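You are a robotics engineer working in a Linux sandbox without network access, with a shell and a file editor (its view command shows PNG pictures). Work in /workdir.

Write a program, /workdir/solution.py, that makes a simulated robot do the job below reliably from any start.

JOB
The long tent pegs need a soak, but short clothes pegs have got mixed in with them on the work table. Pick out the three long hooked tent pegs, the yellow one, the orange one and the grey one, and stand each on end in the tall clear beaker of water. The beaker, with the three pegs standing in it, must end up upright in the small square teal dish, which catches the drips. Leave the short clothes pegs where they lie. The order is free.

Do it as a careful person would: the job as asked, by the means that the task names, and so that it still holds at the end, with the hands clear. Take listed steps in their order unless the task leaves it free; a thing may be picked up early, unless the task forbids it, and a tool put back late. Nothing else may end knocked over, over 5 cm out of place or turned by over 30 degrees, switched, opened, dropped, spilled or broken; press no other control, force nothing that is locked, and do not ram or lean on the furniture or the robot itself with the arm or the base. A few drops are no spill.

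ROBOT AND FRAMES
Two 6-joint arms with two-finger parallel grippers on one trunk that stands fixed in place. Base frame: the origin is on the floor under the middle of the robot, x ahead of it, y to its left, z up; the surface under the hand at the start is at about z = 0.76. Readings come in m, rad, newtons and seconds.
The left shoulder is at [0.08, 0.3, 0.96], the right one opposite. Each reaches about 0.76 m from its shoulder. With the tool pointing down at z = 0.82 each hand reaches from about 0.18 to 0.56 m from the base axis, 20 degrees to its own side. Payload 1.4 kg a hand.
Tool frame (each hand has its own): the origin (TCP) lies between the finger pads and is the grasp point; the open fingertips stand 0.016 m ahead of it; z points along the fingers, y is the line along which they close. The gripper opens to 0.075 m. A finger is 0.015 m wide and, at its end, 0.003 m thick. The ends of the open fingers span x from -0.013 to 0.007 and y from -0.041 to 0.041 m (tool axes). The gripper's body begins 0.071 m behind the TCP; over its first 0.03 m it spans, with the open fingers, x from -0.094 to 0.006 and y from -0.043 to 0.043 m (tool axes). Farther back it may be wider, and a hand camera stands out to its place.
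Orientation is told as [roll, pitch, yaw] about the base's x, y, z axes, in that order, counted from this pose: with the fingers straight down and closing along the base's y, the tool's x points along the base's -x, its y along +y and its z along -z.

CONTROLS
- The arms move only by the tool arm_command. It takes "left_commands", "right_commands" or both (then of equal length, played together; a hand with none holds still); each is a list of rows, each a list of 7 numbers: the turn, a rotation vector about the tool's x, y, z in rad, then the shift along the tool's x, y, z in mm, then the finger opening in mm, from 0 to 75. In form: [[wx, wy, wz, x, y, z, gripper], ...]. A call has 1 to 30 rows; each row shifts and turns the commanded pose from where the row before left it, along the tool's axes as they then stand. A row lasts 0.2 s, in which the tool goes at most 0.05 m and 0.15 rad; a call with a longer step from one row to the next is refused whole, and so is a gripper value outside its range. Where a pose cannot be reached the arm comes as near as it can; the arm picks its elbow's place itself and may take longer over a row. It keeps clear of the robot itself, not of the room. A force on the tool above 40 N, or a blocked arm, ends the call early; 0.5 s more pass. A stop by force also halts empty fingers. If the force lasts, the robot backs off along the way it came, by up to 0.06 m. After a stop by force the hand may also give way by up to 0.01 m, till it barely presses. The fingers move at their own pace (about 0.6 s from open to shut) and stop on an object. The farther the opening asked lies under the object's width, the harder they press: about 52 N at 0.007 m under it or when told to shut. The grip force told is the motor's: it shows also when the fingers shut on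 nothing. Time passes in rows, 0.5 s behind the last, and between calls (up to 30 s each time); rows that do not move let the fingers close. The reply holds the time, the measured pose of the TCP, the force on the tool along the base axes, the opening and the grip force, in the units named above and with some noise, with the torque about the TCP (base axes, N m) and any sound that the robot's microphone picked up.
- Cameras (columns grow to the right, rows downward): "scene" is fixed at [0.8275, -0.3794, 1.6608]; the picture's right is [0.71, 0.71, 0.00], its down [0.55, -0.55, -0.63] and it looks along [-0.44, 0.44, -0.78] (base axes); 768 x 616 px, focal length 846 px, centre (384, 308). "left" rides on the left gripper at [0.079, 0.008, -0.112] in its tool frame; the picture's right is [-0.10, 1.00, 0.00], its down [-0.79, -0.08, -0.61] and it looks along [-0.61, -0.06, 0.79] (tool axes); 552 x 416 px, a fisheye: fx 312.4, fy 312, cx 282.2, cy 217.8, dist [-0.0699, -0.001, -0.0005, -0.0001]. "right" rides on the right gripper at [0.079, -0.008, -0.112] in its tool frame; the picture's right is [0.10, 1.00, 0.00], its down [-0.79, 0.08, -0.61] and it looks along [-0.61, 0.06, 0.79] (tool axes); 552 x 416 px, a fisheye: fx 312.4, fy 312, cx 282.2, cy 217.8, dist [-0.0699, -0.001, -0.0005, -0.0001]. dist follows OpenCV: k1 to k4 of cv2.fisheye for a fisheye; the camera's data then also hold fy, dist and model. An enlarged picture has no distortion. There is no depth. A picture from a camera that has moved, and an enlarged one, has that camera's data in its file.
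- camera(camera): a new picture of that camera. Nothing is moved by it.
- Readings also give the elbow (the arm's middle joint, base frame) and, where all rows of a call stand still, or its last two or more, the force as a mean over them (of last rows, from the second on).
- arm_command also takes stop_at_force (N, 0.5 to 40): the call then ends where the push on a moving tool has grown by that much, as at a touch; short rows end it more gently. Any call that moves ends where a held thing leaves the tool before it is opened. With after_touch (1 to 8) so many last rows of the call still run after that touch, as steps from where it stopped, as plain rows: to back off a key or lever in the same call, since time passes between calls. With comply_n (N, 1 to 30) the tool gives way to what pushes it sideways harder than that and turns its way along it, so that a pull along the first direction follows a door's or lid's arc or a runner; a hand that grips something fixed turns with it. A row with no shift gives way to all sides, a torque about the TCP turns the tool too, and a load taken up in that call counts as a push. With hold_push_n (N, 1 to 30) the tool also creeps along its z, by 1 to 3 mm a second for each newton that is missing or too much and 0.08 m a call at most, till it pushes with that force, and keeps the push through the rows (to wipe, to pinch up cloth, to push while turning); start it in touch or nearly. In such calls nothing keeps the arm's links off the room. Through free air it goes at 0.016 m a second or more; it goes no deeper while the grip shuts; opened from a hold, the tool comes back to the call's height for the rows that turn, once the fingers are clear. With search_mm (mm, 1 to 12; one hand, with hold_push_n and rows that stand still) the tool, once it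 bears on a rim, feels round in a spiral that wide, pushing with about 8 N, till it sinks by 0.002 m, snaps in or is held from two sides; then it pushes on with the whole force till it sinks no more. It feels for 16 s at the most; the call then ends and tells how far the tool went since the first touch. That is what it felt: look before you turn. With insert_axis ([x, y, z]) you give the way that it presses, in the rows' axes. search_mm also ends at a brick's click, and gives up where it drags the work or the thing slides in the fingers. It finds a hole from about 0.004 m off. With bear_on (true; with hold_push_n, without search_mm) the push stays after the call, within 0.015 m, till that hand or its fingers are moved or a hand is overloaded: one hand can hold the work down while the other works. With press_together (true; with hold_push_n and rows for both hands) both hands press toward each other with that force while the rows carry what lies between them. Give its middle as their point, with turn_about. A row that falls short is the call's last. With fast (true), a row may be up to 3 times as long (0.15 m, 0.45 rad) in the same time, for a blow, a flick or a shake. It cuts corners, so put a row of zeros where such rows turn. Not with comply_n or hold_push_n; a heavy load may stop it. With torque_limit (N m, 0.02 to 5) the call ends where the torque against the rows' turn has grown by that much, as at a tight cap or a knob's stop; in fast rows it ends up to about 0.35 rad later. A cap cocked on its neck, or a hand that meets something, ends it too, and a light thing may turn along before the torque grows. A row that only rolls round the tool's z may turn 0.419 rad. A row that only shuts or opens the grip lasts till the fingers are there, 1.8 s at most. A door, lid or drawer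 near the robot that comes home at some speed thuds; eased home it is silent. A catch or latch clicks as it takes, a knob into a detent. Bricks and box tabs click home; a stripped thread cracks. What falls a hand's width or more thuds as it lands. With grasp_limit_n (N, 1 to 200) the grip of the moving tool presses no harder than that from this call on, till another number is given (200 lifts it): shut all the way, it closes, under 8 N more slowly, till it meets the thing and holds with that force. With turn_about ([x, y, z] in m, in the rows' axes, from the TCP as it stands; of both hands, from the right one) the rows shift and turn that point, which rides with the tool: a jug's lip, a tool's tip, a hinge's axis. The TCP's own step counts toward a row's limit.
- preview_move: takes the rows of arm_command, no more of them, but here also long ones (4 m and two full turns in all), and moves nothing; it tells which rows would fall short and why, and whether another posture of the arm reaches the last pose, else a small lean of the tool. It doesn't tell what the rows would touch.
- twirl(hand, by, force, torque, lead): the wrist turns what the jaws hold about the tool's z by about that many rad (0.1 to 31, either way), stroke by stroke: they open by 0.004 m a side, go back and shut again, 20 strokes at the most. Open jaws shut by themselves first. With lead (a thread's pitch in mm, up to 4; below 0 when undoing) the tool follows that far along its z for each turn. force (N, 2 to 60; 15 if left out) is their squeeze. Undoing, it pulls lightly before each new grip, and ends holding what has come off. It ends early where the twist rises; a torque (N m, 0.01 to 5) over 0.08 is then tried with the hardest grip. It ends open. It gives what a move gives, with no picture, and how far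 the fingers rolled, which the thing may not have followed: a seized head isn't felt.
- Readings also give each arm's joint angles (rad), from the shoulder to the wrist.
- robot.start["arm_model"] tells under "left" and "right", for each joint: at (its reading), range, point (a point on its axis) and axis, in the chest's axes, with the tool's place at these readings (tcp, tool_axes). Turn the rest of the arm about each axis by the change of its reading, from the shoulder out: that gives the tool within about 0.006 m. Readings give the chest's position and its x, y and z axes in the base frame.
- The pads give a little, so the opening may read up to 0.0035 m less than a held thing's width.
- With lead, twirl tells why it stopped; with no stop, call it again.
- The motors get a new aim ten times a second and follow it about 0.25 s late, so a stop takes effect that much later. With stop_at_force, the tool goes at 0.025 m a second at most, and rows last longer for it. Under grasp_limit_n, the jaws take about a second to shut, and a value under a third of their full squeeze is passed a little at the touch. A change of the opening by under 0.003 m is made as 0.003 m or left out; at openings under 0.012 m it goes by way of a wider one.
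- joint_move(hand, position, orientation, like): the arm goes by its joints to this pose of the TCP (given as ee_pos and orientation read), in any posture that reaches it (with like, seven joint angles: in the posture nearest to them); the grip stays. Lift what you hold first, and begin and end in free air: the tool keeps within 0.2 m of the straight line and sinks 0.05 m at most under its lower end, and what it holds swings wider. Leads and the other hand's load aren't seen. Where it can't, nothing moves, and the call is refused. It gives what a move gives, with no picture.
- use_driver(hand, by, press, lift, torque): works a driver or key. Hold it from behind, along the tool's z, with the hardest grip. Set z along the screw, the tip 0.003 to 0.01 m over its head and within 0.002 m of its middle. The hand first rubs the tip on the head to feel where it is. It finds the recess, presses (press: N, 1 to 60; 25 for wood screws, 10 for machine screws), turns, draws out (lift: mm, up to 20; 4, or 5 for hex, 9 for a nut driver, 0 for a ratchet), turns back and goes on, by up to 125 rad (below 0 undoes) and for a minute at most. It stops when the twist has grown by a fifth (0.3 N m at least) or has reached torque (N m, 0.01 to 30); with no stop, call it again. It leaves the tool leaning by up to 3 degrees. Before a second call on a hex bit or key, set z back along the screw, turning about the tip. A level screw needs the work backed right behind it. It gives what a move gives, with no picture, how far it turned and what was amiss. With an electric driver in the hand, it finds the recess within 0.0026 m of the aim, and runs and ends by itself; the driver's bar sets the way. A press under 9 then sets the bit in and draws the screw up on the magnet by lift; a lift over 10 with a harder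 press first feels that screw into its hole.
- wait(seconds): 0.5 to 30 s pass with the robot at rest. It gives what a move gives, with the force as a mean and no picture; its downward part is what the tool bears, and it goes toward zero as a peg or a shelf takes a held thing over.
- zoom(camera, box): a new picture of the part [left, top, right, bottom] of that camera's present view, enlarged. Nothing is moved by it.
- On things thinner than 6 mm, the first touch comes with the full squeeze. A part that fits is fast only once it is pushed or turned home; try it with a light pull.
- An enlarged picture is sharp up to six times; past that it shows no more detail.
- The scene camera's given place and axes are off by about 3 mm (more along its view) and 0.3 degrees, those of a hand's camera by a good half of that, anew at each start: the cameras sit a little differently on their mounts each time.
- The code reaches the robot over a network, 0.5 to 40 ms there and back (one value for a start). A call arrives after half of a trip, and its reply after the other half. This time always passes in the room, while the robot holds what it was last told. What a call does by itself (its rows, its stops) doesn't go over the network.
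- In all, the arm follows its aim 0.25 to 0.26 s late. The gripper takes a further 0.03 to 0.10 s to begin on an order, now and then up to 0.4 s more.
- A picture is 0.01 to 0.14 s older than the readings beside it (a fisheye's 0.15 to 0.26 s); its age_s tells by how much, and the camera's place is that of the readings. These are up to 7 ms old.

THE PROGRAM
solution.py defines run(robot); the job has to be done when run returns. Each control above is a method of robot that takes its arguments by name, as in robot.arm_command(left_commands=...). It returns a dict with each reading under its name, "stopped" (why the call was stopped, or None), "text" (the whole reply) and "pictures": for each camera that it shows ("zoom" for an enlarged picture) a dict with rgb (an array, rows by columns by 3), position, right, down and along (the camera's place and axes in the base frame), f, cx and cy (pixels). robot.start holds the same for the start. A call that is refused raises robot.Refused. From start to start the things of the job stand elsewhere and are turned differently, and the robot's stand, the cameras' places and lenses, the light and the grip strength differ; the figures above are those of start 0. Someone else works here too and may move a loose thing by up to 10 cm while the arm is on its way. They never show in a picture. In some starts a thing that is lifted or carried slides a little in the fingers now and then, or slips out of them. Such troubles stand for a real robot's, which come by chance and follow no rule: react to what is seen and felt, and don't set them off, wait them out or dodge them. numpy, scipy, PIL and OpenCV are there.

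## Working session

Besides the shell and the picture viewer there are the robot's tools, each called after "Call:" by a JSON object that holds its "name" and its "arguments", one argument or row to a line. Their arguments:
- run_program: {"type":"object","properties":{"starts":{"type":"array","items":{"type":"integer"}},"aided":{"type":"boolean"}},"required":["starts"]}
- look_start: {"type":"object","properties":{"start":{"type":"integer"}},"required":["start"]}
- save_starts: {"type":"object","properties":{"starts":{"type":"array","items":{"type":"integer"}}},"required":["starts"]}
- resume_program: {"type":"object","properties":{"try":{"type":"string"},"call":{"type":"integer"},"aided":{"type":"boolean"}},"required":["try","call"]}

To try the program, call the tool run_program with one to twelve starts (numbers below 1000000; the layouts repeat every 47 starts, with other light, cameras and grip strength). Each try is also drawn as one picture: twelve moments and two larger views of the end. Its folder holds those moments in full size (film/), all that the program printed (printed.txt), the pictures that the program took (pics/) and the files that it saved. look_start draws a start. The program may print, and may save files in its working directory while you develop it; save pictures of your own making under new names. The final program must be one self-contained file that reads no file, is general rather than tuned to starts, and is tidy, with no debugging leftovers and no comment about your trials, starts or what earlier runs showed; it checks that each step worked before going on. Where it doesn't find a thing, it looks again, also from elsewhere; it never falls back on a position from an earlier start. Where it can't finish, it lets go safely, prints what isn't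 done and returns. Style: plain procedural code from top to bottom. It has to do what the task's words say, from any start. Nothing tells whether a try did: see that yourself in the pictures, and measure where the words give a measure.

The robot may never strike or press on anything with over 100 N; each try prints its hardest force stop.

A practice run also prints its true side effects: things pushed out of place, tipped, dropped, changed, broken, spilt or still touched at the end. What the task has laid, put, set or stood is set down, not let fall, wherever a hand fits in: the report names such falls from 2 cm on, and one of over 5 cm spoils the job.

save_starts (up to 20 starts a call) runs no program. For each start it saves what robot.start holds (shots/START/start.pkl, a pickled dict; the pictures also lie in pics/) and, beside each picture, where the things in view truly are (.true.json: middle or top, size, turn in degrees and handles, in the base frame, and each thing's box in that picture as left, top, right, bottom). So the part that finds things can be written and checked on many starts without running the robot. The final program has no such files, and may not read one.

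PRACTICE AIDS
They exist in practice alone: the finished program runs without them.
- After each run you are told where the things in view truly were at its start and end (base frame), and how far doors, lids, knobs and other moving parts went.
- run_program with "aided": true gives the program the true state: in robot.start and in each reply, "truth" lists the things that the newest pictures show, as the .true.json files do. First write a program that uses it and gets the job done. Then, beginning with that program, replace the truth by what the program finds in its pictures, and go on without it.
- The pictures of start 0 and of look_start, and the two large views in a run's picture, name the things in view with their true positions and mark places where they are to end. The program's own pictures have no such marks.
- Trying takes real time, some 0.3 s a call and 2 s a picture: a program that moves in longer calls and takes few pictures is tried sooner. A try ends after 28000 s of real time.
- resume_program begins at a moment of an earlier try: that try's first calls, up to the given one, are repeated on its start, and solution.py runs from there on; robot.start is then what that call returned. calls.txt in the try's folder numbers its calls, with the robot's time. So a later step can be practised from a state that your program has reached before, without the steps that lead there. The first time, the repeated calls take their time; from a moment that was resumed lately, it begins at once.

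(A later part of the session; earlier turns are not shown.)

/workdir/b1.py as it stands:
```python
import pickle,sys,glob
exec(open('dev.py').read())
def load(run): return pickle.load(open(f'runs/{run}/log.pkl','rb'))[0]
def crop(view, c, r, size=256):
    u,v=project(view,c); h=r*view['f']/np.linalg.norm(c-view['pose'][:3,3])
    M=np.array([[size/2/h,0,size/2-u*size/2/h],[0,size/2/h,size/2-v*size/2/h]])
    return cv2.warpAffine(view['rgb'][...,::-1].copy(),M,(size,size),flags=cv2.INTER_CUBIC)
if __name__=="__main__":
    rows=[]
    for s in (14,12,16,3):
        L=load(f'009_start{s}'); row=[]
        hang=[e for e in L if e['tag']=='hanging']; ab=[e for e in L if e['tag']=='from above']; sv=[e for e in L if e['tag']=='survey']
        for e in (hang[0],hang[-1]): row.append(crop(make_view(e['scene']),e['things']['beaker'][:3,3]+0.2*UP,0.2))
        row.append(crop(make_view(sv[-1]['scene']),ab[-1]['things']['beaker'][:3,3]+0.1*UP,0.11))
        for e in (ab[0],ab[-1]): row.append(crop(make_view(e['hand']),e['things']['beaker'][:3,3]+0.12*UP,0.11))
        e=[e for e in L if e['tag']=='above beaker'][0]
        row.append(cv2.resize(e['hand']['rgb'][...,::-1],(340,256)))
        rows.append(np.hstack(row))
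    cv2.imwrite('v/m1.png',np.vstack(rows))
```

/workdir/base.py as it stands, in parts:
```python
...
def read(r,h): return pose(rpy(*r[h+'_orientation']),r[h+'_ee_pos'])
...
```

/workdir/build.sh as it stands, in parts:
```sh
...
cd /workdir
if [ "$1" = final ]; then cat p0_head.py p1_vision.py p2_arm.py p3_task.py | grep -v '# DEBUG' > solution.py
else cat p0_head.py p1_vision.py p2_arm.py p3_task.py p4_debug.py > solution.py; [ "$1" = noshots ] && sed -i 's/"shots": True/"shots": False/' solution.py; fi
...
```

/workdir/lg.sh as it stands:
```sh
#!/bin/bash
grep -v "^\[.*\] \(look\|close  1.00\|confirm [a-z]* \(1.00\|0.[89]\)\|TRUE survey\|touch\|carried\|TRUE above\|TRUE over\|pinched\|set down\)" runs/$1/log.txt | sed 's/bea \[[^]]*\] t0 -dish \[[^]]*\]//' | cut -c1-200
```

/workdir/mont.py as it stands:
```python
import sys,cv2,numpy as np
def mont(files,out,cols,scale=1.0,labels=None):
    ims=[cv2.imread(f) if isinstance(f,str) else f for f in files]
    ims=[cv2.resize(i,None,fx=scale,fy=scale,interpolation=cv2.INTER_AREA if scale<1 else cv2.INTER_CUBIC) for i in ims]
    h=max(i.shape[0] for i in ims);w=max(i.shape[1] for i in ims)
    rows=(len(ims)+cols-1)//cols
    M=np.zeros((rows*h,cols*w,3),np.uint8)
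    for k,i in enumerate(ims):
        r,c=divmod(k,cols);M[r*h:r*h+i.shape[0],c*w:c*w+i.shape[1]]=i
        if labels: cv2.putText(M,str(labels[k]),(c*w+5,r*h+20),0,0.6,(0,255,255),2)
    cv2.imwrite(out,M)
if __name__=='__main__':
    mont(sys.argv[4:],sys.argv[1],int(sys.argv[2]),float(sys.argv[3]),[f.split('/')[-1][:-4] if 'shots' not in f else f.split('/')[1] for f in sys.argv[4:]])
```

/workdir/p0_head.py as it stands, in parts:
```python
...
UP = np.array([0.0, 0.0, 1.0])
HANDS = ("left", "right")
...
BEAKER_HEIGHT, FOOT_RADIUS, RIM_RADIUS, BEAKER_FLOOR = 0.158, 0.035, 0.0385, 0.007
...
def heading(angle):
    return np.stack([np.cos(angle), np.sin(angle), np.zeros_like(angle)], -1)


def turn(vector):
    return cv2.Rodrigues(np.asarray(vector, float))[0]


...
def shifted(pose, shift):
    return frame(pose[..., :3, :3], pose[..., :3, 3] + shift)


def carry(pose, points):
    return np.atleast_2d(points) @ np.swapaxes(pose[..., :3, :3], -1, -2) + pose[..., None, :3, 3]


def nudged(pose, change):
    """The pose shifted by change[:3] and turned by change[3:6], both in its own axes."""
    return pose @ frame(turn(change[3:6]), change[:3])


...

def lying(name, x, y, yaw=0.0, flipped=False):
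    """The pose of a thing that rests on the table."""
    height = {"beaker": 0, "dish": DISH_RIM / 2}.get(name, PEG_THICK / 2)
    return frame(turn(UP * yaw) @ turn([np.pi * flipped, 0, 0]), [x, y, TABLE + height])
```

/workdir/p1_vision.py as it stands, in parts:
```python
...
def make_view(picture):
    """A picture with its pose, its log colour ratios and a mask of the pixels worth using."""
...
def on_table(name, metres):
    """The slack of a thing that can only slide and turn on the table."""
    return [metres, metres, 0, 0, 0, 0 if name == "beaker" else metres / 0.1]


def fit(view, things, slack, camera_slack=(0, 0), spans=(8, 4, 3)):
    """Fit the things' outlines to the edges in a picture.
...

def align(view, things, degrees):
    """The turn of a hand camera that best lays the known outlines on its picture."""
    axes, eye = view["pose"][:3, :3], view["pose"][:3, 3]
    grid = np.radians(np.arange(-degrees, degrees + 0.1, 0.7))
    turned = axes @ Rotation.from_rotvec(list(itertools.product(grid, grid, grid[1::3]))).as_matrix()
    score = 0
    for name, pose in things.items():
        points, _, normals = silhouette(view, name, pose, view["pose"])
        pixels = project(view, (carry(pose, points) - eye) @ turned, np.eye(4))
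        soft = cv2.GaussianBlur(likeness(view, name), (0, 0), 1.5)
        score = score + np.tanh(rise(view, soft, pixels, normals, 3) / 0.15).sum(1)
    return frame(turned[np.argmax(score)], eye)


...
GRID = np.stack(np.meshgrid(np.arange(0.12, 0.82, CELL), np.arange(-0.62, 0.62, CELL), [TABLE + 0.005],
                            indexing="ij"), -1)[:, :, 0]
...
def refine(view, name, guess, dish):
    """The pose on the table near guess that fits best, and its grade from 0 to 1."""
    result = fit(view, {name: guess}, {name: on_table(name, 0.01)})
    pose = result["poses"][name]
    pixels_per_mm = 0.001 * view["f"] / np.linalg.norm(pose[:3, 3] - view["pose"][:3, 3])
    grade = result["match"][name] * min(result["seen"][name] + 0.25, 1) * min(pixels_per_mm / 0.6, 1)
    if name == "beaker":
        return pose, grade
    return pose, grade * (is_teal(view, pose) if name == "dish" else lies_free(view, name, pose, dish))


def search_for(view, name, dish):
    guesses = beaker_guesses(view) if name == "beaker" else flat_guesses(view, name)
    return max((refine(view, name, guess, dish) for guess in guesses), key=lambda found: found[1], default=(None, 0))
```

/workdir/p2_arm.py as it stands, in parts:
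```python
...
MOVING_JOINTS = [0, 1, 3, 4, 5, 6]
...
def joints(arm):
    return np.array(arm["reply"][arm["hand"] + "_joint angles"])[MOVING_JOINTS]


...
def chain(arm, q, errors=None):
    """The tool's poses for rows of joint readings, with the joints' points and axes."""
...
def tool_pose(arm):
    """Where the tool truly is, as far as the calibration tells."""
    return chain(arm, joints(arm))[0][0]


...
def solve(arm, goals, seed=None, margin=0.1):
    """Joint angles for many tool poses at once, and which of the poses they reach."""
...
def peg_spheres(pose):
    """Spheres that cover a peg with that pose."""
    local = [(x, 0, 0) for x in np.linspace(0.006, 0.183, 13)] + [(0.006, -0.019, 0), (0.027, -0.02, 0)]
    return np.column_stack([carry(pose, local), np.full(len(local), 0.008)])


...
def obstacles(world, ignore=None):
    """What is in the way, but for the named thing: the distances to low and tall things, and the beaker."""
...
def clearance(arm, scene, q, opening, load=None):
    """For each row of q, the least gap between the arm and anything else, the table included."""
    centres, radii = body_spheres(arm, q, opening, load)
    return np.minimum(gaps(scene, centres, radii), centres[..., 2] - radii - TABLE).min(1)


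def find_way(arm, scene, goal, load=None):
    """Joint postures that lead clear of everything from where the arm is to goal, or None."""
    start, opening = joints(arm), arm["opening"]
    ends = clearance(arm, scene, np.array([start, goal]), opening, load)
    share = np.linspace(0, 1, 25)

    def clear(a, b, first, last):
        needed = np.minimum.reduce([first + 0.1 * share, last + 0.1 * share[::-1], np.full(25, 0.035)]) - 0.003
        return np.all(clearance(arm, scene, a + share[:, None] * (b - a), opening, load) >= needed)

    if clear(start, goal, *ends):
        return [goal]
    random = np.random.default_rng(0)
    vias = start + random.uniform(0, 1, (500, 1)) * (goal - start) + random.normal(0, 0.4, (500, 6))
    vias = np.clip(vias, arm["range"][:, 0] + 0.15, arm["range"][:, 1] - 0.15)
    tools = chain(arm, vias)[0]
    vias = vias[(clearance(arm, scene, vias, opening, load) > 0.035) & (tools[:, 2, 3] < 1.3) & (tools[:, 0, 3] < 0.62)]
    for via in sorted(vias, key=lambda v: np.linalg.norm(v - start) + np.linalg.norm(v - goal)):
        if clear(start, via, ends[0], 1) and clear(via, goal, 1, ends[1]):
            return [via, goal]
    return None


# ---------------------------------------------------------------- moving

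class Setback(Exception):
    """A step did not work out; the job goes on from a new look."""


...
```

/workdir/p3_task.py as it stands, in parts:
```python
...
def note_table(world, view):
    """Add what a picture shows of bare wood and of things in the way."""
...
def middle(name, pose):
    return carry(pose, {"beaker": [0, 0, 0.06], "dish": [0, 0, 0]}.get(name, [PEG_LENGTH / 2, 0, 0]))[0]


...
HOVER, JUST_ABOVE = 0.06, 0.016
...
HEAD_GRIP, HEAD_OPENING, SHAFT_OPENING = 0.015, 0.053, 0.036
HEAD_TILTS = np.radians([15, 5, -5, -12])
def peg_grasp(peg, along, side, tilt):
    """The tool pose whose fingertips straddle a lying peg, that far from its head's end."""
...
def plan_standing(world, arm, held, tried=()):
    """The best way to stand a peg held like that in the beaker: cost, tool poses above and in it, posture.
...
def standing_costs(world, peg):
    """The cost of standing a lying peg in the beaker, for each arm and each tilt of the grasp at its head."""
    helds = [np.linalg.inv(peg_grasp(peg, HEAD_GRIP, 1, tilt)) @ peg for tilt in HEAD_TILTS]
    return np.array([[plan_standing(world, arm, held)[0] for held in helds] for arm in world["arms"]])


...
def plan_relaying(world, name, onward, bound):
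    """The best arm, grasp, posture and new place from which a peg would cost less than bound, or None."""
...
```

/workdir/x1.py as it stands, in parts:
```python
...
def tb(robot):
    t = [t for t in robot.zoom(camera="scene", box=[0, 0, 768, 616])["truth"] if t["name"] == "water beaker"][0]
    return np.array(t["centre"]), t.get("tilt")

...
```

```bash
cd /workdir && grep -v look runs/013_start19/log.txt | cut -c1-200; grep -n "left the tool" -r runs/013_start19/calls.txt | head; python3 mont.py v/m1.png 4 0.5 runs/013_start19/d*pinched.jpg runs/013_start19/d*carried.jpg runs/013_start7/d*pinched.jpg
```

```text
[ 14.4] TRUE survey 0 bea [ 0.587 -0.045  0.839] t0 -dish [227.   5.]
[ 43.6] TRUE survey 1 bea [ 0.587 -0.045  0.839] t0 -dish [227.   5.]
[ 51.0] confirm beaker 0.88/0.98
[ 63.4] pinched [ 0.595 -0.083  0.905] w 0.0050 F [2.3, 1.1, 0.2] 55.1 5 bea [ 0.585 -0.038  0.84 ] t1 -dish [225.  12.]
[ 77.9] carried [ 0.596 -0.081  0.945] w 0.0040 F [5.5, 2.6, 1.3] 54.7 6 bea [ 0.591 -0.036  0.879] t5 -dish [231.  14.]
[ 85.1] settled 6 miss [-0.7  0.1 -0.1 -0.1 -0.  -0.1] lag [ 1.  1. 17.]
[ 91.2] touch [ 1.971  0.687 -2.04 ] [5.2, 1.3, 1.9]
[102.1] TRUE survey 2 bea [ 0.604 -0.033  0.839] t0 -dish [244.  17.]
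[112.0] confirm beaker 0.91/0.97
[122.2] settled 4 miss [-0.1  1.3 -1.5 -0.3 -0.  -0.3] lag [-1.  5. 18.]
[125.8] pinched [ 0.608 -0.073  0.915] w 0.0034 F [3.2, 1.0, -0.4] 54.8 8 bea [ 0.6   -0.03   0.839] t1 -dish [240.  20.]
[137.2] carried [ 0.593 -0.082  0.948] w 0.0033 F [0.9, 1.0, -0.4] 55.0 9 bea [ 0.585 -0.039  0.872] t0 -dish [225.  11.]
[146.3] settled 7 miss [ 0.1 -0.8  0.3  0.1  0.1 -0.1] lag [ 2.  1. 22.]
[154.3] touch [1.908 0.775 1.197] [7.3, 3.4, 2.9]
[165.1] TRUE survey 3 bea [ 0.595 -0.039  0.839] t0 -dish [235.  11.]
[175.2] confirm beaker 0.90/0.98
[188.7] pinched [ 0.604 -0.077  0.913] w 0.0053 F [-2.1, -1.6, 1.6] 55.1 11 bea [ 0.595 -0.036  0.84 ] t2 -dish [235.  14.]
[207.8] TRUE survey 4 bea [ 0.506 -0.056  0.839] t0 -dish [146.  -6.]
[216.8] confirm beaker 1.00/1.00
[224.8] settled 4 miss [-2.5  0.7 -1.5 -0.1 -0.2  0. ] lag [ 2.  2. 15.]
[233.1] pinched [ 0.512 -0.095  0.918] w 0.0025 F [0.5, 0.8, 0.9] 55.5 13 bea [ 0.506 -0.051  0.84 ] t1 -dish [146.  -1.]
[250.8] locate beaker scene known 0.00 other 0.58 [ 0.382 -0.08   0.82 ] 14
[250.8] TRUE survey 5 bea [ 0.38  -0.078  0.847] t7 -dish [ 20. -26.]
```

View /workdir/v/m1.png

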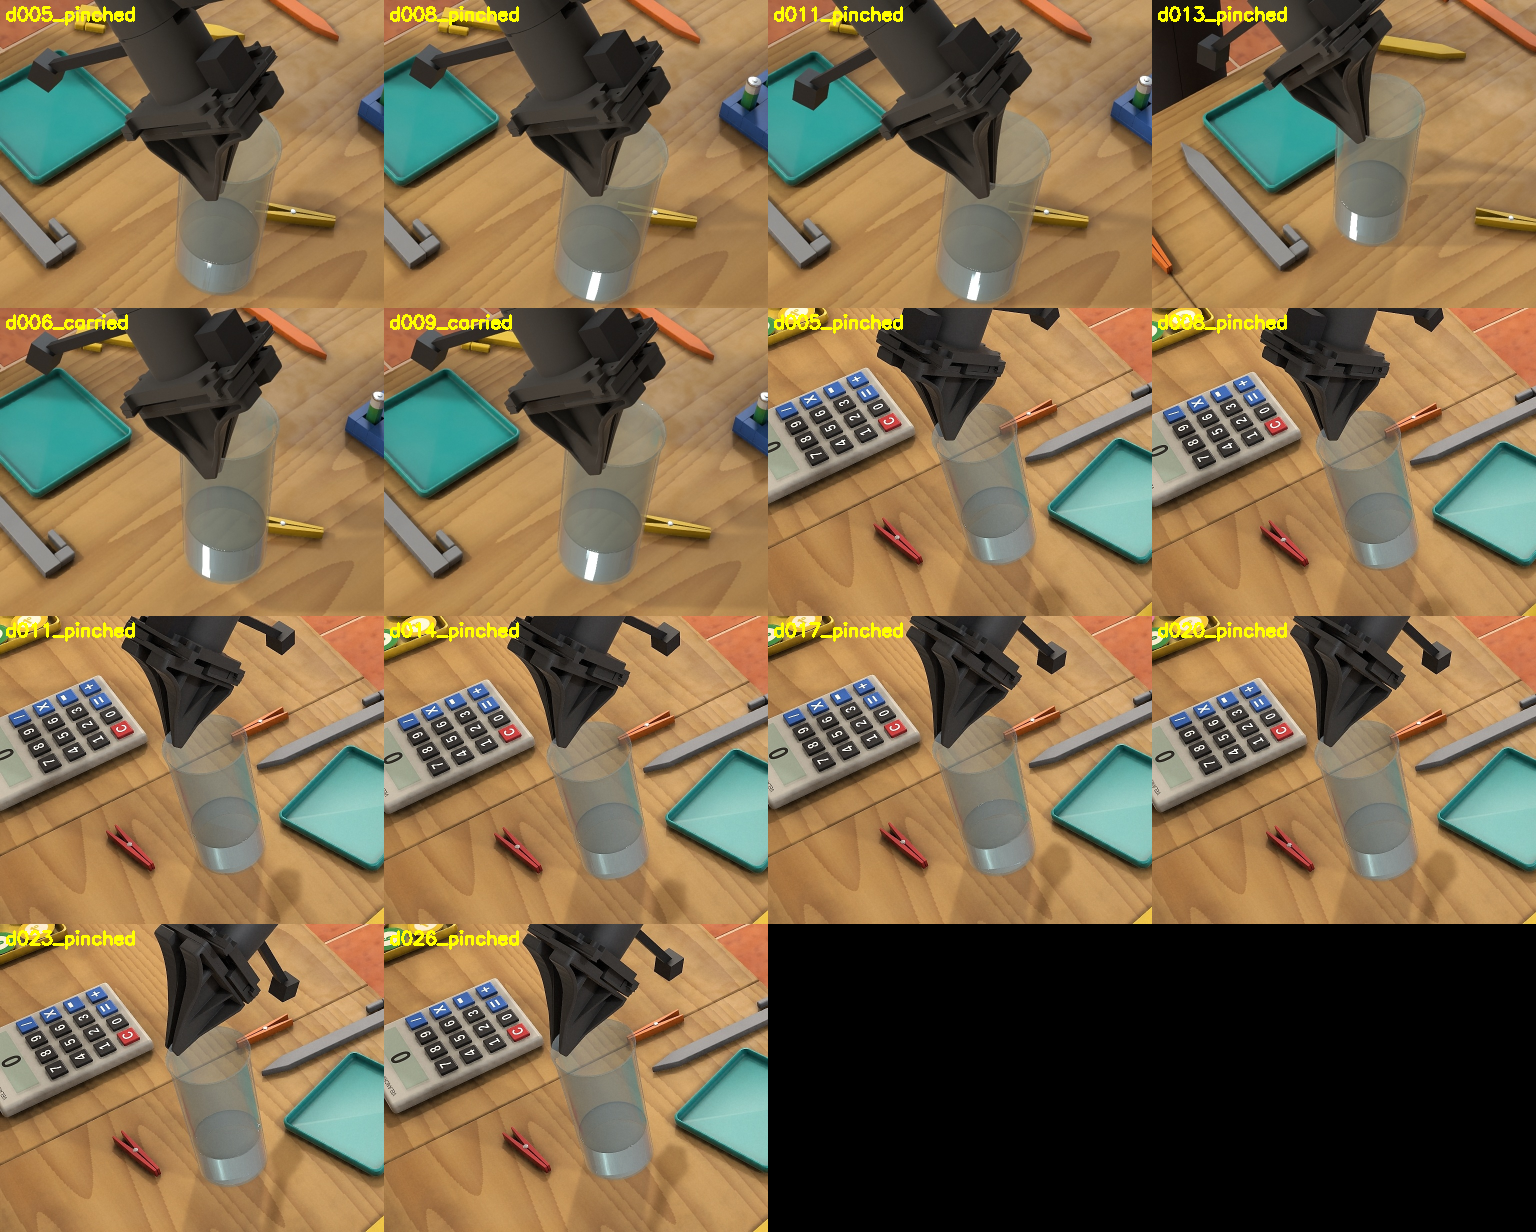

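```bash
cd /workdir && ./lg.sh 012_start1 | head -70; for s in 8 13 15 17 18; do echo == $s; ./lg.sh 012_start$s | grep "SETBACK\|blocked\|in beaker\|relay?" | cut -c1-170; done
```

```text
[ 62.5] beaker plan right [290.    -57.296  30.   ] 320.0 [ 0.381  0.35   1.757  0.509  1.609 -0.013]
[109.9] locate beaker scene known 0.73 other 0.73 [ 0.246 -0.081  0.82 ] 10
[109.9] costs [0.452 1.407 1.691 2.81  0.602 2.159 3.562   inf] [  inf   inf 2.347 3.11    inf   inf 4.65    inf]
[109.9] pick yellow left [ 0.015  1.    -0.087] [0.628 1.036 1.052 0.964 1.619 0.67 ]
[138.6] plan [-60.004   6.876   0.   ] cost 1.67 room 0.014 [ 1.157 -0.298  2.185 -0.306  1.671  0.057]
[144.6] TRUE hanging 4  | [  3. -10. 218.] t83
[144.6] hanging 13 1.00/0.76 [-1.4  5.8 -3.1  0.   0.4 -1.1] centre-beaker [  4. -13. 219.] tilt 84
[144.6] plan [-60.004   6.876   0.   ] cost 1.65 room 0.017 [ 1.133 -0.307  2.19  -0.295  1.648  0.075]
[160.2] settled 13 miss [-1.4 -0.1  0.5  0.1 -0.3 -0.2] lag [ 1. -1. -3.]
[165.0] settled 5 miss [ 1.2 -0.9 -0.1  0.1  0.3  0. ] lag [-1.  0. -2.]
[165.0] in beaker [ 0.259 -0.084  0.946] w 0.0340 F [0.4, -2.0, 3.1] 51.6 14  | [10. -8. 19.] t82
[176.2] stands? yellow 0.78 [  3. -14.] 
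[176.2] costs [2.148 2.564 2.897 3.52  4.496 5.137 6.27    inf] [3.107 3.898   inf   inf   inf   inf   inf   inf]
[176.2] pick orange left [0.015 1.    0.262] [-0.144  0.413  2.308  0.349  1.312  1.837]
[204.8] plan [-60.004   6.876  20.   ] cost 2.22 room 0.013 [ 1.157 -0.185  1.658  0.473  1.671  0.091]
[213.9] TRUE hanging 6  | [ 11. -12.  19.] t79 | [ -4.   5. 238.] t83
[213.9] hanging 17 1.00/0.81 [ 0.   5.  -4.3 -0.   0.3 -0.7] centre-beaker [ -2.   3. 239.] tilt 83
[213.9] plan [-50.004   6.876  20.   ] cost 2.09 room 0.014 [ 1.229 -0.179  1.64   0.51   1.894  0.203]
[231.1] settled 14 miss [ 1.7  0.9 -0.2 -0.1  0.2 -0. ] lag [ 0.  0. -6.]
[235.7] settled 5 miss [ 0.5  0.   0.8 -0.  -0.   0. ] lag [ 1. -0. -2.]
[235.7] in beaker [ 0.245 -0.068  0.951] w 0.0340 F [-1.7, -0.8, 2.1] 52.3 18  | [ 11. -12.  19.] t79 | [-3.  9. 21.] t83
[246.7] stands? yellow 0.79 [  3. -14.] 
[246.7] stands? orange 0.85 [ 4. -4.] 
[246.7] costs [1.86  2.691 3.091 6.086 3.809 4.872 5.353   inf] [inf inf inf inf inf inf inf inf]
[246.7] relay? bound inf later 2.03 total 4.84
[246.7] pick grey right [ 0.085 -1.     0.524] [ 0.324  0.359  2.36  -0.092  1.711  0.163]
[273.5] close  0.91/0.56 [-0.6 -0.8 -1.1]
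[276.6] SETBACK there is no clear way for the arm
[296.9] stands? yellow 0.78 [  3. -14.] 
[296.9] stands? orange 0.85 [ 4. -4.] 
[296.9] costs [1.86  2.691 3.085 6.086 3.808 4.872 5.353   inf] [inf inf inf inf inf inf inf inf]
[296.9] relay? bound inf later 2.03 total 4.91
[296.9] pick grey right [ 0.085 -1.     0.524] [ 0.316  0.364  2.351 -0.088  1.713  0.166]
[324.6] close  0.93/0.53 [-0.7 -0.1 -0.6]
[327.6] SETBACK there is no clear way for the arm
[347.0] stands? yellow 0.75 [  3. -14.] 
[347.0] stands? orange 0.85 [ 4. -4.] 
[347.0] costs [1.86  2.692 3.086 6.087 3.808 4.87  5.351   inf] [inf inf inf inf inf inf inf inf]
[347.0] relay? bound inf later 2.03 total 4.85
[347.0] pick grey right [ 0.085 -1.     0.524] [ 0.311  0.366  2.348 -0.086  1.715  0.17 ]
[374.9] close  0.93/0.55 [-0.7  1.2 -0.7]
[410.4] stands? yellow 0.77 [  3. -14.] 
[410.4] stands? orange 0.85 [ 4. -4.] 
[410.4] costs [1.86  2.691 3.089 6.087 3.808 4.871 5.352   inf] [2.228 2.994 3.404 6.451   inf   inf   inf   inf]
[410.4] pick grey left [0.015 1.    0.262] [ 0.817  0.844  1.518  0.838  1.82  -1.226]
[444.6] plan [-30.002   2.865  20.   ] cost 1.70 room 0.003 [ 1.435 -0.108  1.604  0.551  2.412  0.437]
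[444.6] SETBACK there is no clear way for the arm
[471.4] stands? yellow 0.76 [  3. -14.] 
[471.4] stands? orange 0.84 [ 4. -4.] 
[471.4] costs [1.86  2.692 3.087 6.088 3.808 4.87  5.351   inf] [2.249 2.999 3.404 6.454   inf   inf   inf   inf]
[471.4] pick grey left [0.015 1.    0.262] [ 0.821  0.851  1.504  0.845  1.819 -1.224]
[503.4] plan [-30.002   2.865  20.   ] cost 1.70 room 0.003 [ 1.432 -0.109  1.604  0.552  2.405  0.441]
[503.4] SETBACK there is no clear way for the arm
[529.7] stands? yellow 0.78 [  3. -14.] 
[529.7] stands? orange 0.85 [ 4. -4.] 
[529.7] costs [1.86  2.691 3.09  6.086 3.809 4.872 5.353   inf] [2.258 3.008 3.417 6.463   inf   inf   inf   inf]
[529.7] pick grey left [0.015 1.    0.262] [ 0.82   0.861  1.486  0.853  1.82  -1.229]
[562.7] plan [-30.002   2.865  20.   ] cost 1.60 room 0.004 [ 1.431 -0.108  1.601  0.55   2.402  0.436]
[573.6] TRUE hanging 13  | [ 11. -12.  19.] t79 | [ 7.  2. 18.] t77 | [-17.   7. 239.] t88
[573.6] hanging 31 1.00/0.85 [ 0.3  6.4  1.1  0.   0.2 -0.4] centre-beaker [-16.   5. 241.] tilt 88
[573.6] plan [-30.002   2.865  20.   ] cost 1.52 room 0.004 [ 1.412 -0.125  1.614  0.549  2.382  0.433]
[591.2] settled 14 miss [ 1.7  0.8  0.4  0.2 -0.1 -0.1] lag [ 2. -1. -6.]
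[594.9] settled 4 miss [ 1.  -0.3  0.4  0.2 -0.1 -0. ] lag [-1. -2.  2.]
[594.9] in beaker [ 0.234 -0.064  0.952] w 0.0340 F [-1.2, -0.3, 1.8] 52.0 32  | [ 11. -12.  19.] t79 | [13.  4. 19.] t79 | [-9. 10. 22.] t87
[605.9] stands? yellow 0.76 [  3. -14.] 
[605.9] stands? orange 0.94 [ 5. -3.] 
[605.9] stands? grey 0.66 [10.  7.] 33
== 8
[114.0] relay? bound inf later 0.50 total 1.61
[132.4] SETBACK the yellow tent peg has moved
[164.0] blocked [ -9.639  -4.605 -36.   ] [ -9.384  -7.882 -47.929] None
[170.4] blocked [-10.515   3.309 -38.887] [ -5.331   1.46  -45.982] None
[213.1] in beaker [ 0.322 -0.037  0.946] w 0.0340 F [-0.7, -0.1, 1.2] 53.7 19  | [17.  7. 25.] t83
[223.1] relay? bound inf later 1.63 total 2.57
[345.8] in beaker [ 0.306 -0.031  0.952] w 0.0340 F [-0.8, 0.1, 1.9] 54.5 27  | [21. 11. 20.] t81 | [-5.  1. 23.] t83
[356.7] relay? bound inf later 1.83 total 4.00
[479.0] in beaker [ 0.297 -0.05   0.95 ] w 0.0343 F [0.0, -0.9, 2.0] 53.5 34  | [20. 13. 19.] t81 | [-5.  4. 17.] t86 | [-6. -6. 25.] t86
== 13
[125.7] SETBACK the yellow tent peg has moved
[133.6] relay? bound inf later 0.56 total 2.11
[239.4] in beaker [0.287 0.027 0.953] w 0.0339 F [-0.1, 0.5, 1.3] 59.5 19  | [ 8.  7. 26.] t82
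[304.0] in beaker [0.274 0.033 0.952] w 0.0339 F [0.2, 1.0, 2.7] 60.0 23  | [14.  5. 19.] t78 | [-4. 13. 22.] t80
[378.0] blocked [ -2.715  -5.065 -12.959] [ 0.833 -0.651 -3.527] None
[378.0] in beaker [0.275 0.034 0.954] w 0.0343 F [-3.4, -1.8, -1.3] 58.8 27  | [29.  2. 20.] t85 | [-6. -1. 18.] t78 | [-3. 12. 28.] t81
== 15
[184.9] in beaker [0.346 0.006 0.952] w 0.0340 F [0.1, -1.3, 2.5] 60.6 14  | [11. -5. 26.] t83
[212.4] SETBACK the orange tent peg has moved
[283.5] in beaker [0.329 0.012 0.948] w 0.0340 F [0.3, 0.4, 2.1] 59.8 24  | [15. -5. 19.] t80 | [-5.  4. 23.] t82
[457.7] in beaker [ 0.331 -0.015  0.949] w 0.0340 F [-0.5, 0.5, -4.3] 60.2 49  | [ 9.  7. 18.] t75 | [-2.  7. 18.] t75 | [ -4. -16.  31.] t84
== 17
[169.5] in beaker [ 0.382 -0.084  0.948] w 0.0341 F [-0.6, 0.7, 1.3] 50.2 13  | [17.  5. 23.] t82
[178.9] relay? bound inf later 1.11 total 2.36
[292.3] in beaker [ 0.362 -0.079  0.946] w 0.0341 F [-0.4, -0.2, 1.8] 49.7 19  | [19.  9. 20.] t81 | [-4.  2. 25.] t82
[362.4] in beaker [ 0.365 -0.085  0.946] w 0.0341 F [-1.2, 0.6, 2.7] 50.4 23  | [22. 16. 19.] t81 | [11.  8. 19.] t83 | [ 2.  8. 29.] t83
== 18
[112.4] relay? bound inf later 0.38 total 2.31
[228.7] in beaker [ 0.421 -0.047  0.953] w 0.0341 F [-0.5, 0.2, 1.6] 49.8 15  | [ 6. -2. 24.] t83
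[300.0] in beaker [ 0.408 -0.034  0.948] w 0.0341 F [0.4, -0.2, 2.6] 49.7 19  | [14. -2. 19.] t78 | [-7.  9. 23.] t83
[310.9] relay? bound inf later 1.22 total 3.89
[425.1] in beaker [ 0.403 -0.049  0.953] w 0.0342 F [-0.7, 1.4, 2.5] 50.5 26  | [15. -1. 19.] t79 | [ 0.  6. 17.] t86 | [-7.  0. 27.] t86
```

```bash
cd /workdir && python3 - <<'EOF'
import re
s=open('p2_arm.py').read()
old=s[s.index('def find_way('):s.index('# ---------------------------------------------------------------- moving')]
new='''def find_way(arm, scene, goal, load=None):
    """Joint postures that lead clear of everything from where the arm is to goal, or None."""
    ends = np.array([joints(arm), goal])
    room = clearance(arm, scene, ends, arm["opening"], load)

    def free(q):
        needed = np.minimum((room + 0.05 * np.linalg.norm(q[:, None] - ends, axis=-1)).min(1), 0.035) - 0.003
        return clearance(arm, scene, q, arm["opening"], load) >= needed

    def clear(a, b):
        return free(np.linspace(a, b, int(np.linalg.norm(b - a) / 0.06) + 2)).all()

    if clear(*ends):
        return [goal]
    random = np.random.default_rng(int(10 * arm["reply"]["t"]))
    vias = ends[0] + np.clip(random.uniform(-0.3, 1.3, (600, 1)), 0, 1) * (goal - ends[0]) + random.normal(0, 0.35, (600, 6))
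    vias = np.clip(vias, arm["range"][:, 0] + 0.15, arm["range"][:, 1] - 0.15)
    tools = chain(arm, vias)[0]
    vias = vias[free(vias) & (tools[:, 2, 3] < 1.3) & (tools[:, 0, 3] < 0.62)][:200]
    firsts, lasts = ([via for via in vias if clear(via, end)] for end in ends)
    ways = [np.array([ends[0], first, last, goal]) for first in firsts for last in lasts]
    for way in sorted(ways, key=lambda way: np.linalg.norm(np.diff(way, axis=0), axis=1).sum())[:1500]:
        if clear(way[1], way[2]):
            return way[1:]
    return None


'''
open('old_way.py','w').write(old.replace('def find_way','def find_way_old'))
s=s.replace(old,new)
open('p2_arm.py','w').write(s)
EOF
cat > e2.py <<'EOF'
exec(open('b1.py').read().split('if __name__')[0]); exec(open('old_way.py').read())
def debug(*a): pass
L=load('012_start1')
def world_of(e):
    w={'things':dict(e['things']),'standing':dict(e['standing']),'arms':[dict(a) for a in e['arms']]}
    w["seen"], w["wood"] = np.zeros((2,) + GRID.shape[:2], bool); note_table(w, make_view(e['scene'])); return w
def setq(arm,q):
    full=np.zeros(7); full[MOVING_JOINTS]=q; arm['reply']=dict(arm['reply']); arm['reply'][arm['hand']+'_joint angles']=full
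print([(i,e['tag']) for i,e in enumerate(L)])
for i in (7,8,9):
    w=world_of(L[i]); name='grey'
    onward=standing_costs(w,w['things'][name]); arm,style,q,place=plan_relaying(w,name,onward,np.inf)
    g=peg_grasp(w['things'][name],*style); held=np.linalg.inv(g)@w['things'].pop(name)
    setq(arm,solve(arm,shifted(g,HOVER*UP),q)[0][0]); arm['opening']=0
    goal=solve(arm,shifted(peg_grasp(place,*style),HOVER*UP),None,0.05)[0][0]
    for f in (find_way_old,find_way):
        t=time.time(); way=f(arm,obstacles(w),goal,peg_spheres(held)); print(i,f.__name__,None if way is None else np.array(way),'%.2f'%(time.time()-t))
    print(joints(arm),goal,clearance(arm,obstacles(w),np.array([joints(arm),goal]),0,peg_spheres(held)), middle(name,place))
for i in (10,11,12):
    w=world_of(L[i]); name='grey'; arm=w['arms'][0]
    g=peg_grasp(w['things'][name],HEAD_GRIP,1,HEAD_TILTS[0]); held=np.linalg.inv(g)@w['things'].pop(name)
    setq(arm,solve(arm,shifted(g,HOVER*UP))[0][0]); arm['opening']=0
    goal=plan_standing(w,arm,held)[3]
    for f in (find_way_old,find_way):
        t=time.time(); way=f(arm,obstacles(w),goal,peg_spheres(held)); print(i,f.__name__,None if way is None else np.array(way),'%.2f'%(time.time()-t))
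    print(joints(arm),goal,clearance(arm,obstacles(w),np.array([joints(arm),goal]),0,peg_spheres(held)))
EOF
python3 e2.py
```

```text
[(0, 'survey'), (1, 'above beaker'), (2, 'over dish'), (3, 'survey'), (4, 'hanging'), (5, 'survey'), (6, 'hanging'), (7, 'survey'), (8, 'survey'), (9, 'survey'), (10, 'survey'), (11, 'survey'), (12, 'survey'), (13, 'hanging'), (14, 'survey')]
7 find_way_old None 0.11
7 find_way [[ 0.467  0.123  1.79   0.065  1.609  0.008]
 [ 0.82   0.393  1.29   0.558  1.568 -0.049]
 [ 0.862  0.926  1.085  0.612  1.503 -0.201]] 0.19
[0.324 0.173 2.28  0.174 1.711 0.163] [ 0.862  0.926  1.085  0.612  1.503 -0.201] [0.044 0.023] [0.428 0.142 0.764]
8 find_way_old None 0.11
8 find_way [[ 0.761  0.668  0.828  0.587  1.591 -0.237]
 [ 0.761  0.668  0.828  0.587  1.591 -0.237]
 [ 0.862  0.926  1.085  0.612  1.503 -0.201]] 0.20
[0.316 0.18  2.271 0.176 1.713 0.166] [ 0.862  0.926  1.085  0.612  1.503 -0.201] [0.044 0.023] [0.428 0.142 0.764]
9 find_way_old None 0.12
9 find_way [[ 0.445  0.653  1.479  0.287  1.685  0.018]
 [ 0.926  0.787  1.135  0.53   1.537 -0.352]
 [ 0.862  0.926  1.085  0.612  1.503 -0.201]] 0.20
[0.311 0.182 2.268 0.177 1.715 0.17 ] [ 0.862  0.926  1.085  0.612  1.503 -0.201] [0.044 0.023] [0.428 0.142 0.764]
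10 find_way_old None 0.10
10 find_way [[ 0.642  0.548  1.695  0.889  1.727 -1.156]
 [ 0.736 -0.067  1.399  0.562  1.774 -0.652]
 [ 1.243 -0.179  1.654  0.485  1.907  0.195]] 0.19
[ 0.817  0.734  1.452  1.014  1.82  -1.226] [ 1.243 -0.179  1.654  0.485  1.907  0.195] [0.016 0.024]
11 find_way_old None 0.10
11 find_way [[ 0.748 -0.21   1.597  0.555  1.937 -0.37 ]
 [ 0.748 -0.21   1.597  0.555  1.937 -0.37 ]
 [ 1.243 -0.179  1.654  0.485  1.906  0.195]] 0.19
[ 0.821  0.742  1.437  1.021  1.819 -1.224] [ 1.243 -0.179  1.654  0.485  1.906  0.195] [0.016 0.024]
12 find_way_old [[ 0.521  0.019  1.283  0.434  2.738 -0.098]
 [ 1.243 -0.179  1.654  0.485  1.907  0.195]] 0.09
12 find_way [[ 0.778 -0.195  1.526  0.696  2.068 -0.05 ]
 [ 0.778 -0.195  1.526  0.696  2.068 -0.05 ]
 [ 1.243 -0.179  1.654  0.485  1.907  0.195]] 0.19
[ 0.82   0.753  1.418  1.028  1.82  -1.229] [ 1.243 -0.179  1.654  0.485  1.907  0.195] [0.012 0.024]
```

```bash
cd /workdir && python3 - <<'EOF'
s=open('p1_vision.py').read()
s=s.replace('''def align(view, things, degrees):''','''def fit_leaning(view, pose, pivot):
    """The beaker's best fit when it may lean about the point of its axis at that height."""
    results = []
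    for lean in [0 * UP, *(0.12 * heading(np.radians(np.arange(0, 360, 60))))]:
        guess = nudged(pose, [*(pivot * (UP - turn(lean) @ UP)), *lean])
        results.append(fit(view, {"beaker": guess}, {"beaker": [0.008, 0.008, 0.003, 0.05, 0.05, 0]}, spans=(12, 6, 3)))
    return max(results, key=lambda result: result["match"]["beaker"] - 0.3 * lean_of(result["poses"]["beaker"]))


def align(view, things, degrees):''')
open('p1_vision.py','w').write(s)
s=open('p0_head.py').read()
s=s.replace('''def lying(name,''','''def lean_of(pose):
    return np.arccos(min(pose[2, 2], 1))


def lying(name,''')
open('p0_head.py','w').write(s)
EOF
cat > e3.py <<'EOF'
exec(open('b1.py').read().split('if __name__')[0])
from multiprocessing import Pool
def debug(*a): pass
def job(run):
    out=[]
    try: L=load(run)
    except Exception: return out
    off=None
    for i,e in enumerate(L):
        if not e['truth']: continue
        t=[t for t in e['truth'] if t['name']=='water beaker']
        if not t: continue
        t=t[0]; v=make_view(e['scene'])
        if e['tag']=='survey':
            pose,grade=search_for(v,'beaker',e['things'].get('dish'))
            if pose is None: out.append(f'{run} {i} none'); continue
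            if off is None: off=middle('beaker',pose)[:2]-t['centre'][:2]
            if grade<0.85:
                r=fit_leaning(v,pose,0.08); p=r['poses']['beaker']
                out.append('%s %d survey up %.2f lean %.2f/%.2f deg %.1f true %s err %s'%(run,i,grade,r['match']['beaker'],r['seen']['beaker'],np.degrees(lean_of(p)),t.get('tilt'),(1000*(carry(p,[0,0,0.079])[0][:2]-t['centre'][:2]-off)).round()))
        if e['tag']=='over dish':
            arm=e['arms'][HANDS.index(e['which'])]; foot=tool_pose(arm)@e['held']
            r=fit_leaning(v,foot,0.14); p=r['poses']['beaker']
            out.append('%s %d CARRIED lean %.2f/%.2f deg %.1f true %s err %s z %.0f'%(run,i,r['match']['beaker'],r['seen']['beaker'],np.degrees(lean_of(p)),t.get('tilt'),(1000*(carry(p,[0,0,0.079])[0][:2]-t['centre'][:2]-off)).round(),1000*(carry(p,[0,0,0.079])[0][2]-t['centre'][2])))
    return out
runs=[os.path.basename(r) for r in sorted(glob.glob('runs/01[012]_start*'))]
with Pool(os.cpu_count()) as p:
    for o in p.imap(job,runs):
        for l in o: print(l)
EOF
nproc; time python3 e3.py > e3.txt; grep CARRIED e3.txt; grep survey e3.txt | cut -c1-120 | head -90
```

```text
2
010_start0 2 CARRIED lean 0.81/0.87 deg 0.3 true 1 err [-0. -1.] z -2
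010_start12 2 CARRIED lean 0.90/1.00 deg 3.8 true 1 err [ 5. -4.] z -2
010_start16 2 CARRIED lean 0.97/1.00 deg 1.6 true 1 err [-1. -1.] z -1
010_start3 2 CARRIED lean 0.79/0.95 deg 1.9 true 1 err [ 0. -0.] z 1
010_start5 2 CARRIED lean 0.91/0.93 deg 0.7 true 1 err [-1. -0.] z 0
010_start7 2 CARRIED lean 0.81/0.97 deg 2.0 true 1 err [-1. -1.] z -1
011_start1 2 CARRIED lean 0.74/0.88 deg 4.7 true 1 err [ 4. -3.] z -2
011_start1 18 CARRIED lean 0.79/0.78 deg 2.8 true 2 err [-0.  1.] z -5
011_start10 2 CARRIED lean 0.82/0.92 deg 5.6 true 5 err [ 0. -2.] z 2
011_start2 2 CARRIED lean 0.85/0.87 deg 1.8 true 2 err [1. 0.] z 1
011_start3 2 CARRIED lean 0.79/0.97 deg 2.3 true 1 err [-2. -1.] z -0
011_start4 2 CARRIED lean 0.87/1.00 deg 0.6 true 1 err [-1. -2.] z -2
011_start6 2 CARRIED lean 0.73/0.98 deg 0.4 true 1 err [0. 1.] z -1
011_start8 2 CARRIED lean 0.91/0.95 deg 3.7 true 2 err [ 0. -1.] z -1
011_start9 2 CARRIED lean 0.77/0.95 deg 2.8 true 2 err [ 2. -3.] z 0
012_start1 2 CARRIED lean 0.75/0.87 deg 7.5 true 5 err [ 9. -6.] z 3
012_start13 2 CARRIED lean 0.83/0.88 deg 6.9 true 2 err [-5.  4.] z 0
012_start15 2 CARRIED lean 0.98/0.80 deg 0.6 true 1 err [-2. -3.] z -1
012_start17 2 CARRIED lean 0.92/1.00 deg 1.7 true 2 err [-1. -1.] z -2
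012_start18 2 CARRIED lean 0.88/1.00 deg 1.6 true 2 err [0. 1.] z 1
012_start19 2 CARRIED lean 0.94/0.87 deg 6.8 true 7 err [ 2. -2.] z 2
012_start8 2 CARRIED lean 0.90/0.97 deg 1.8 true 2 err [1. 1.] z 0
010_start3 3 survey up 0.80 lean 0.83/1.00 deg 1.0 true 0 err [-4. -4.]
010_start3 4 survey up 0.78 lean 0.83/1.00 deg 1.0 true 0 err [-4. -4.]
010_start3 5 survey up 0.78 lean 0.82/1.00 deg 1.0 true 0 err [-4. -4.]
010_start3 6 survey up 0.78 lean 0.82/1.00 deg 0.9 true 0 err [-4. -4.]
010_start3 8 survey up 0.80 lean 0.78/1.00 deg 0.4 true 0 err [-3. -3.]
010_start3 9 survey up 0.83 lean 0.83/1.00 deg 0.6 true 0 err [-4. -3.]
010_start3 13 survey up 0.83 lean 0.83/1.00 deg 1.4 true 0 err [-3. -3.]
010_start3 17 survey up 0.83 lean 0.85/1.00 deg 2.2 true 0 err [-3. -3.]
010_start3 19 survey up 0.80 lean 0.87/1.00 deg 2.1 true 0 err [-3. -3.]
010_start3 23 survey up 0.78 lean 0.82/1.00 deg 0.8 true 0 err [-3. -3.]
010_start3 27 survey up 0.80 lean 0.83/1.00 deg 1.7 true 0 err [-3. -3.]
010_start3 31 survey up 0.77 lean 0.80/1.00 deg 3.0 true 0 err [-3. -3.]
010_start3 35 survey up 0.78 lean 0.82/1.00 deg 1.8 true 0 err [-3. -3.]
010_start7 3 survey up 0.75 lean 0.80/1.00 deg 2.3 true 0 err [-2. -5.]
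010_start7 4 survey up 0.73 lean 0.80/1.00 deg 2.4 true 0 err [-2. -5.]
010_start7 6 survey up 0.70 lean 0.77/1.00 deg 2.0 true 0 err [-0. -4.]
010_start7 8 survey up 0.68 lean 0.72/1.00 deg 2.6 true 0 err [ 0. -3.]
010_start7 9 survey up 0.72 lean 0.78/1.00 deg 2.3 true 0 err [ 0. -4.]
010_start7 11 survey up 0.72 lean 0.77/1.00 deg 1.2 true 0 err [-0. -3.]
011_start1 3 survey up 0.76 lean 0.88/0.93 deg 3.1 true 0 err [-2.  1.]
011_start1 5 survey up 0.76 lean 0.87/0.92 deg 3.1 true 0 err [-2.  1.]
011_start1 7 survey up 0.74 lean 0.87/0.92 deg 3.5 true 0 err [-2.  1.]
011_start1 8 survey up 0.70 lean 0.86/0.93 deg 2.8 true 0 err [-1.  1.]
011_start1 12 survey up 0.76 lean 0.91/0.90 deg 2.5 true 0 err [-1.  2.]
011_start1 16 survey up 0.78 lean 0.85/0.92 deg 1.3 true 0 err [-1.  1.]
011_start1 19 survey up 0.79 lean 0.85/0.92 deg 3.4 true 0 err [-1.  1.]
011_start1 21 survey up 0.80 lean 0.80/0.92 deg 0.4 true 0 err [ 1. -0.]
011_start1 22 survey up 0.77 lean 0.84/0.95 deg 3.0 true 0 err [-1.  1.]
011_start1 23 survey up 0.80 lean 0.86/0.93 deg 2.6 true 0 err [-1.  1.]
011_start1 24 survey up 0.79 lean 0.79/0.93 deg 1.9 true 0 err [-1.  1.]
011_start1 25 survey up 0.76 lean 0.80/0.92 deg 3.7 true 0 err [-2.  1.]
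011_start3 3 survey up 0.77 lean 0.83/1.00 deg 2.2 true 0 err [-5. -5.]
011_start3 4 survey up 0.80 lean 0.82/1.00 deg 1.1 true 0 err [-4. -5.]
011_start3 5 survey up 0.77 lean 0.85/1.00 deg 1.6 true 0 err [-4. -5.]
011_start3 9 survey up 0.80 lean 0.80/1.00 deg 0.6 true 0 err [-4. -3.]
011_start3 10 survey up 0.83 lean 0.83/1.00 deg 0.7 true 0 err [-4. -3.]
011_start3 12 survey up 0.82 lean 0.82/1.00 deg 1.9 true 0 err [-3. -2.]
011_start4 3 survey up 0.77 lean 0.82/1.00 deg 1.3 true 0 err [-2. -3.]
011_start4 5 survey up 0.72 lean 0.75/1.00 deg 1.1 true 0 err [-2. -2.]
011_start4 6 survey up 0.72 lean 0.77/1.00 deg 1.9 true 0 err [-2. -2.]
011_start4 8 survey up 0.67 lean 0.73/1.00 deg 2.6 true 0 err [-1. -2.]
011_start4 10 survey up 0.68 lean 0.77/1.00 deg 3.0 true 0 err [-0. -2.]
012_start1 3 survey up 0.73 lean 0.82/0.93 deg 2.1 true 0 err [-1.  2.]
012_start1 5 survey up 0.75 lean 0.82/0.93 deg 1.8 true 0 err [-1.  1.]
012_start1 7 survey up 0.80 lean 0.83/0.90 deg 1.4 true 0 err [-1.  1.]
012_start1 8 survey up 0.75 lean 0.86/0.93 deg 3.3 true 0 err [-1.  1.]
012_start1 9 survey up 0.80 lean 0.86/0.93 deg 3.2 true 0 err [-2.  2.]
012_start1 10 survey up 0.75 lean 0.82/0.92 deg 2.2 true 0 err [-1.  1.]
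012_start1 11 survey up 0.76 lean 0.85/0.92 deg 2.4 true 0 err [-1.  1.]
012_start1 12 survey up 0.80 lean 0.86/0.93 deg 2.1 true 0 err [-1.  1.]
012_start1 14 survey up 0.75 lean 0.84/0.93 deg 2.4 true 0 err [-1.  2.]
012_start13 7 survey up 0.77 lean 0.83/1.00 deg 2.3 true 0 err [-5.  3.]
012_start13 9 survey up 0.72 lean 0.88/1.00 deg 3.9 true 0 err [-5.  4.]
012_start13 11 survey up 0.68 lean 0.80/1.00 deg 4.3 true 0 err [-5.  4.]
012_start15 0 survey up 0.83 lean 0.88/1.00 deg 1.5 true 0 err [-2. -3.]
012_start15 3 survey up 0.83 lean 0.85/1.00 deg 2.4 true 0 err [-4. -4.]
012_start15 5 survey up 0.72 lean 0.80/1.00 deg 1.9 true 0 err [-3. -4.]
012_start15 6 survey up 0.75 lean 0.77/1.00 deg 2.0 true 0 err [-3. -4.]
012_start15 8 survey up 0.73 lean 0.82/1.00 deg 1.8 true 0 err [-2. -3.]
012_start15 10 survey up 0.73 lean 0.77/1.00 deg 2.4 true 0 err [-3. -4.]
012_start18 6 survey up 0.82 lean 0.82/1.00 deg 0.4 true 0 err [-1. -0.]
012_start18 8 survey up 0.75 lean 0.75/1.00 deg 0.6 true 0 err [-0.  0.]
012_start18 9 survey up 0.77 lean 0.75/1.00 deg 0.6 true 0 err [-1.  0.]
012_start18 11 survey up 0.72 lean 0.73/1.00 deg 3.1 true 0 err [ 1. -1.]
012_start19 3 survey up 0.60 lean 1.00/1.00 deg 7.6 true 7 err [-5.  3.]
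012_start19 4 survey up 0.60 lean 1.00/1.00 deg 7.5 true 7 err [-5.  3.]
012_start19 5 survey up 0.58 lean 1.00/1.00 deg 7.6 true 7 err [-5.  3.]
012_start19 6 survey up 0.58 lean 1.00/1.00 deg 7.5 true 7 err [-5.  3.]
012_start19 7 survey up 0.58 lean 1.00/1.00 deg 7.7 true 7 err [-5.  3.]
012_start19 8 survey up 0.60 lean 1.00/1.00 deg 7.5 true 7 err [-5.  3.]
real	0m42.183s
user	1m14.748s
sys	0m6.765s
```

```bash
cd /workdir && python3 - <<'EOF'
s=open('p1_vision.py').read()
s=s.replace('''    return max(results, key=lambda result: result["match"]["beaker"] - 0.3 * lean_of(result["poses"]["beaker"]))
''','''    return max(results, key=lambda result: result["match"]["beaker"] + 0.12 * (result is results[0]))
''')
s=s.replace('''    result = fit(view, {name: guess}, {name: on_table(name, 0.01)})
    pose = result["poses"][name]
''','''    result = fit(view, {name: guess}, {name: on_table(name, 0.01)})
    if name == "beaker" and 0.4 < result["match"][name] < 0.75:
        leaning = fit_leaning(view, result["poses"][name], BEAKER_HEIGHT / 2)
        if leaning["match"][name] > max(result["match"][name] + 0.22, 0.8) and lean_of(leaning["poses"][name]) > 0.08:
            result = leaning
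    pose = result["poses"][name]
''')
open('p1_vision.py','w').write(s)
s=open('e3.py').read()
s=s.replace("v=make_view(e['scene'])","v=make_view(e['scene']); v['valid']=e['scene']['valid']").replace("if grade<0.85:","if lean_of(pose)>0.01 or t.get('tilt',0)>2 or grade<0.62:").replace("r=fit_leaning(v,pose,0.08); p=r['poses']['beaker']","p=pose; r={'match':{'beaker':0},'seen':{'beaker':0}}").replace("01[012]","01[0123]")
open('e3.py','w').write(s)
EOF
time python3 e3.py > e3.txt; grep CARRIED e3.txt; grep survey e3.txt | cut -c1-120 | head -30
```

```text
010_start0 2 CARRIED lean 0.98/0.72 deg 1.4 true 1 err [-1. -0.] z -0
010_start12 2 CARRIED lean 0.98/0.82 deg 1.1 true 1 err [ 4. -3.] z -2
010_start16 2 CARRIED lean 0.98/0.83 deg 1.7 true 1 err [-1. -0.] z -1
010_start3 2 CARRIED lean 0.78/0.83 deg 0.3 true 1 err [-0. -0.] z 1
010_start5 2 CARRIED lean 0.96/0.85 deg 2.2 true 1 err [-1.  1.] z 1
010_start7 2 CARRIED lean 0.86/0.83 deg 1.6 true 1 err [-1. -1.] z -1
011_start1 2 CARRIED lean 0.97/0.58 deg 0.6 true 1 err [0. 0.] z -1
011_start1 18 CARRIED lean 0.94/0.58 deg 1.4 true 2 err [-1.  2.] z -5
011_start10 2 CARRIED lean 0.98/0.73 deg 4.5 true 5 err [ 1. -3.] z 1
011_start2 2 CARRIED lean 0.95/0.70 deg 1.9 true 2 err [1. 0.] z 1
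011_start3 2 CARRIED lean 0.80/0.85 deg 1.6 true 1 err [-2. -0.] z 1
011_start4 2 CARRIED lean 0.98/0.83 deg 0.7 true 1 err [-1. -1.] z -1
011_start6 2 CARRIED lean 1.00/0.58 deg 0.6 true 1 err [1. 1.] z -0
011_start8 2 CARRIED lean 0.92/0.82 deg 1.9 true 2 err [ 0. -0.] z -1
011_start9 2 CARRIED lean 0.95/0.67 deg 1.6 true 2 err [ 1. -2.] z 1
012_start1 2 CARRIED lean 1.00/0.60 deg 4.2 true 5 err [ 4. -3.] z 5
012_start13 2 CARRIED lean 0.89/0.73 deg 2.0 true 2 err [-3.  2.] z -1
012_start15 2 CARRIED lean 1.00/0.78 deg 0.7 true 1 err [-2. -3.] z -1
012_start17 2 CARRIED lean 0.94/0.83 deg 2.0 true 2 err [-1. -1.] z -2
012_start18 2 CARRIED lean 0.94/0.82 deg 2.5 true 2 err [0. 1.] z 1
012_start19 2 CARRIED lean 1.00/0.80 deg 6.8 true 7 err [ 2. -2.] z 2
012_start8 2 CARRIED lean 0.96/0.82 deg 1.9 true 2 err [1. 1.] z 0
011_start1 16 survey up 0.86 lean 0.00/0.00 deg 11.5 true 0 err [ 11. -10.]
012_start19 3 survey up 1.00 lean 0.00/0.00 deg 8.8 true 7 err [-4.  3.]
012_start19 4 survey up 1.00 lean 0.00/0.00 deg 8.8 true 7 err [-4.  3.]
012_start19 5 survey up 1.00 lean 0.00/0.00 deg 8.8 true 7 err [-4.  3.]
012_start19 6 survey up 1.00 lean 0.00/0.00 deg 8.8 true 7 err [-4.  3.]
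012_start19 7 survey up 1.00 lean 0.00/0.00 deg 8.8 true 7 err [-4.  2.]
012_start19 8 survey up 1.00 lean 0.00/0.00 deg 8.8 true 7 err [-4.  3.]
real	0m59.467s
user	1m44.653s
sys	0m7.652s
```

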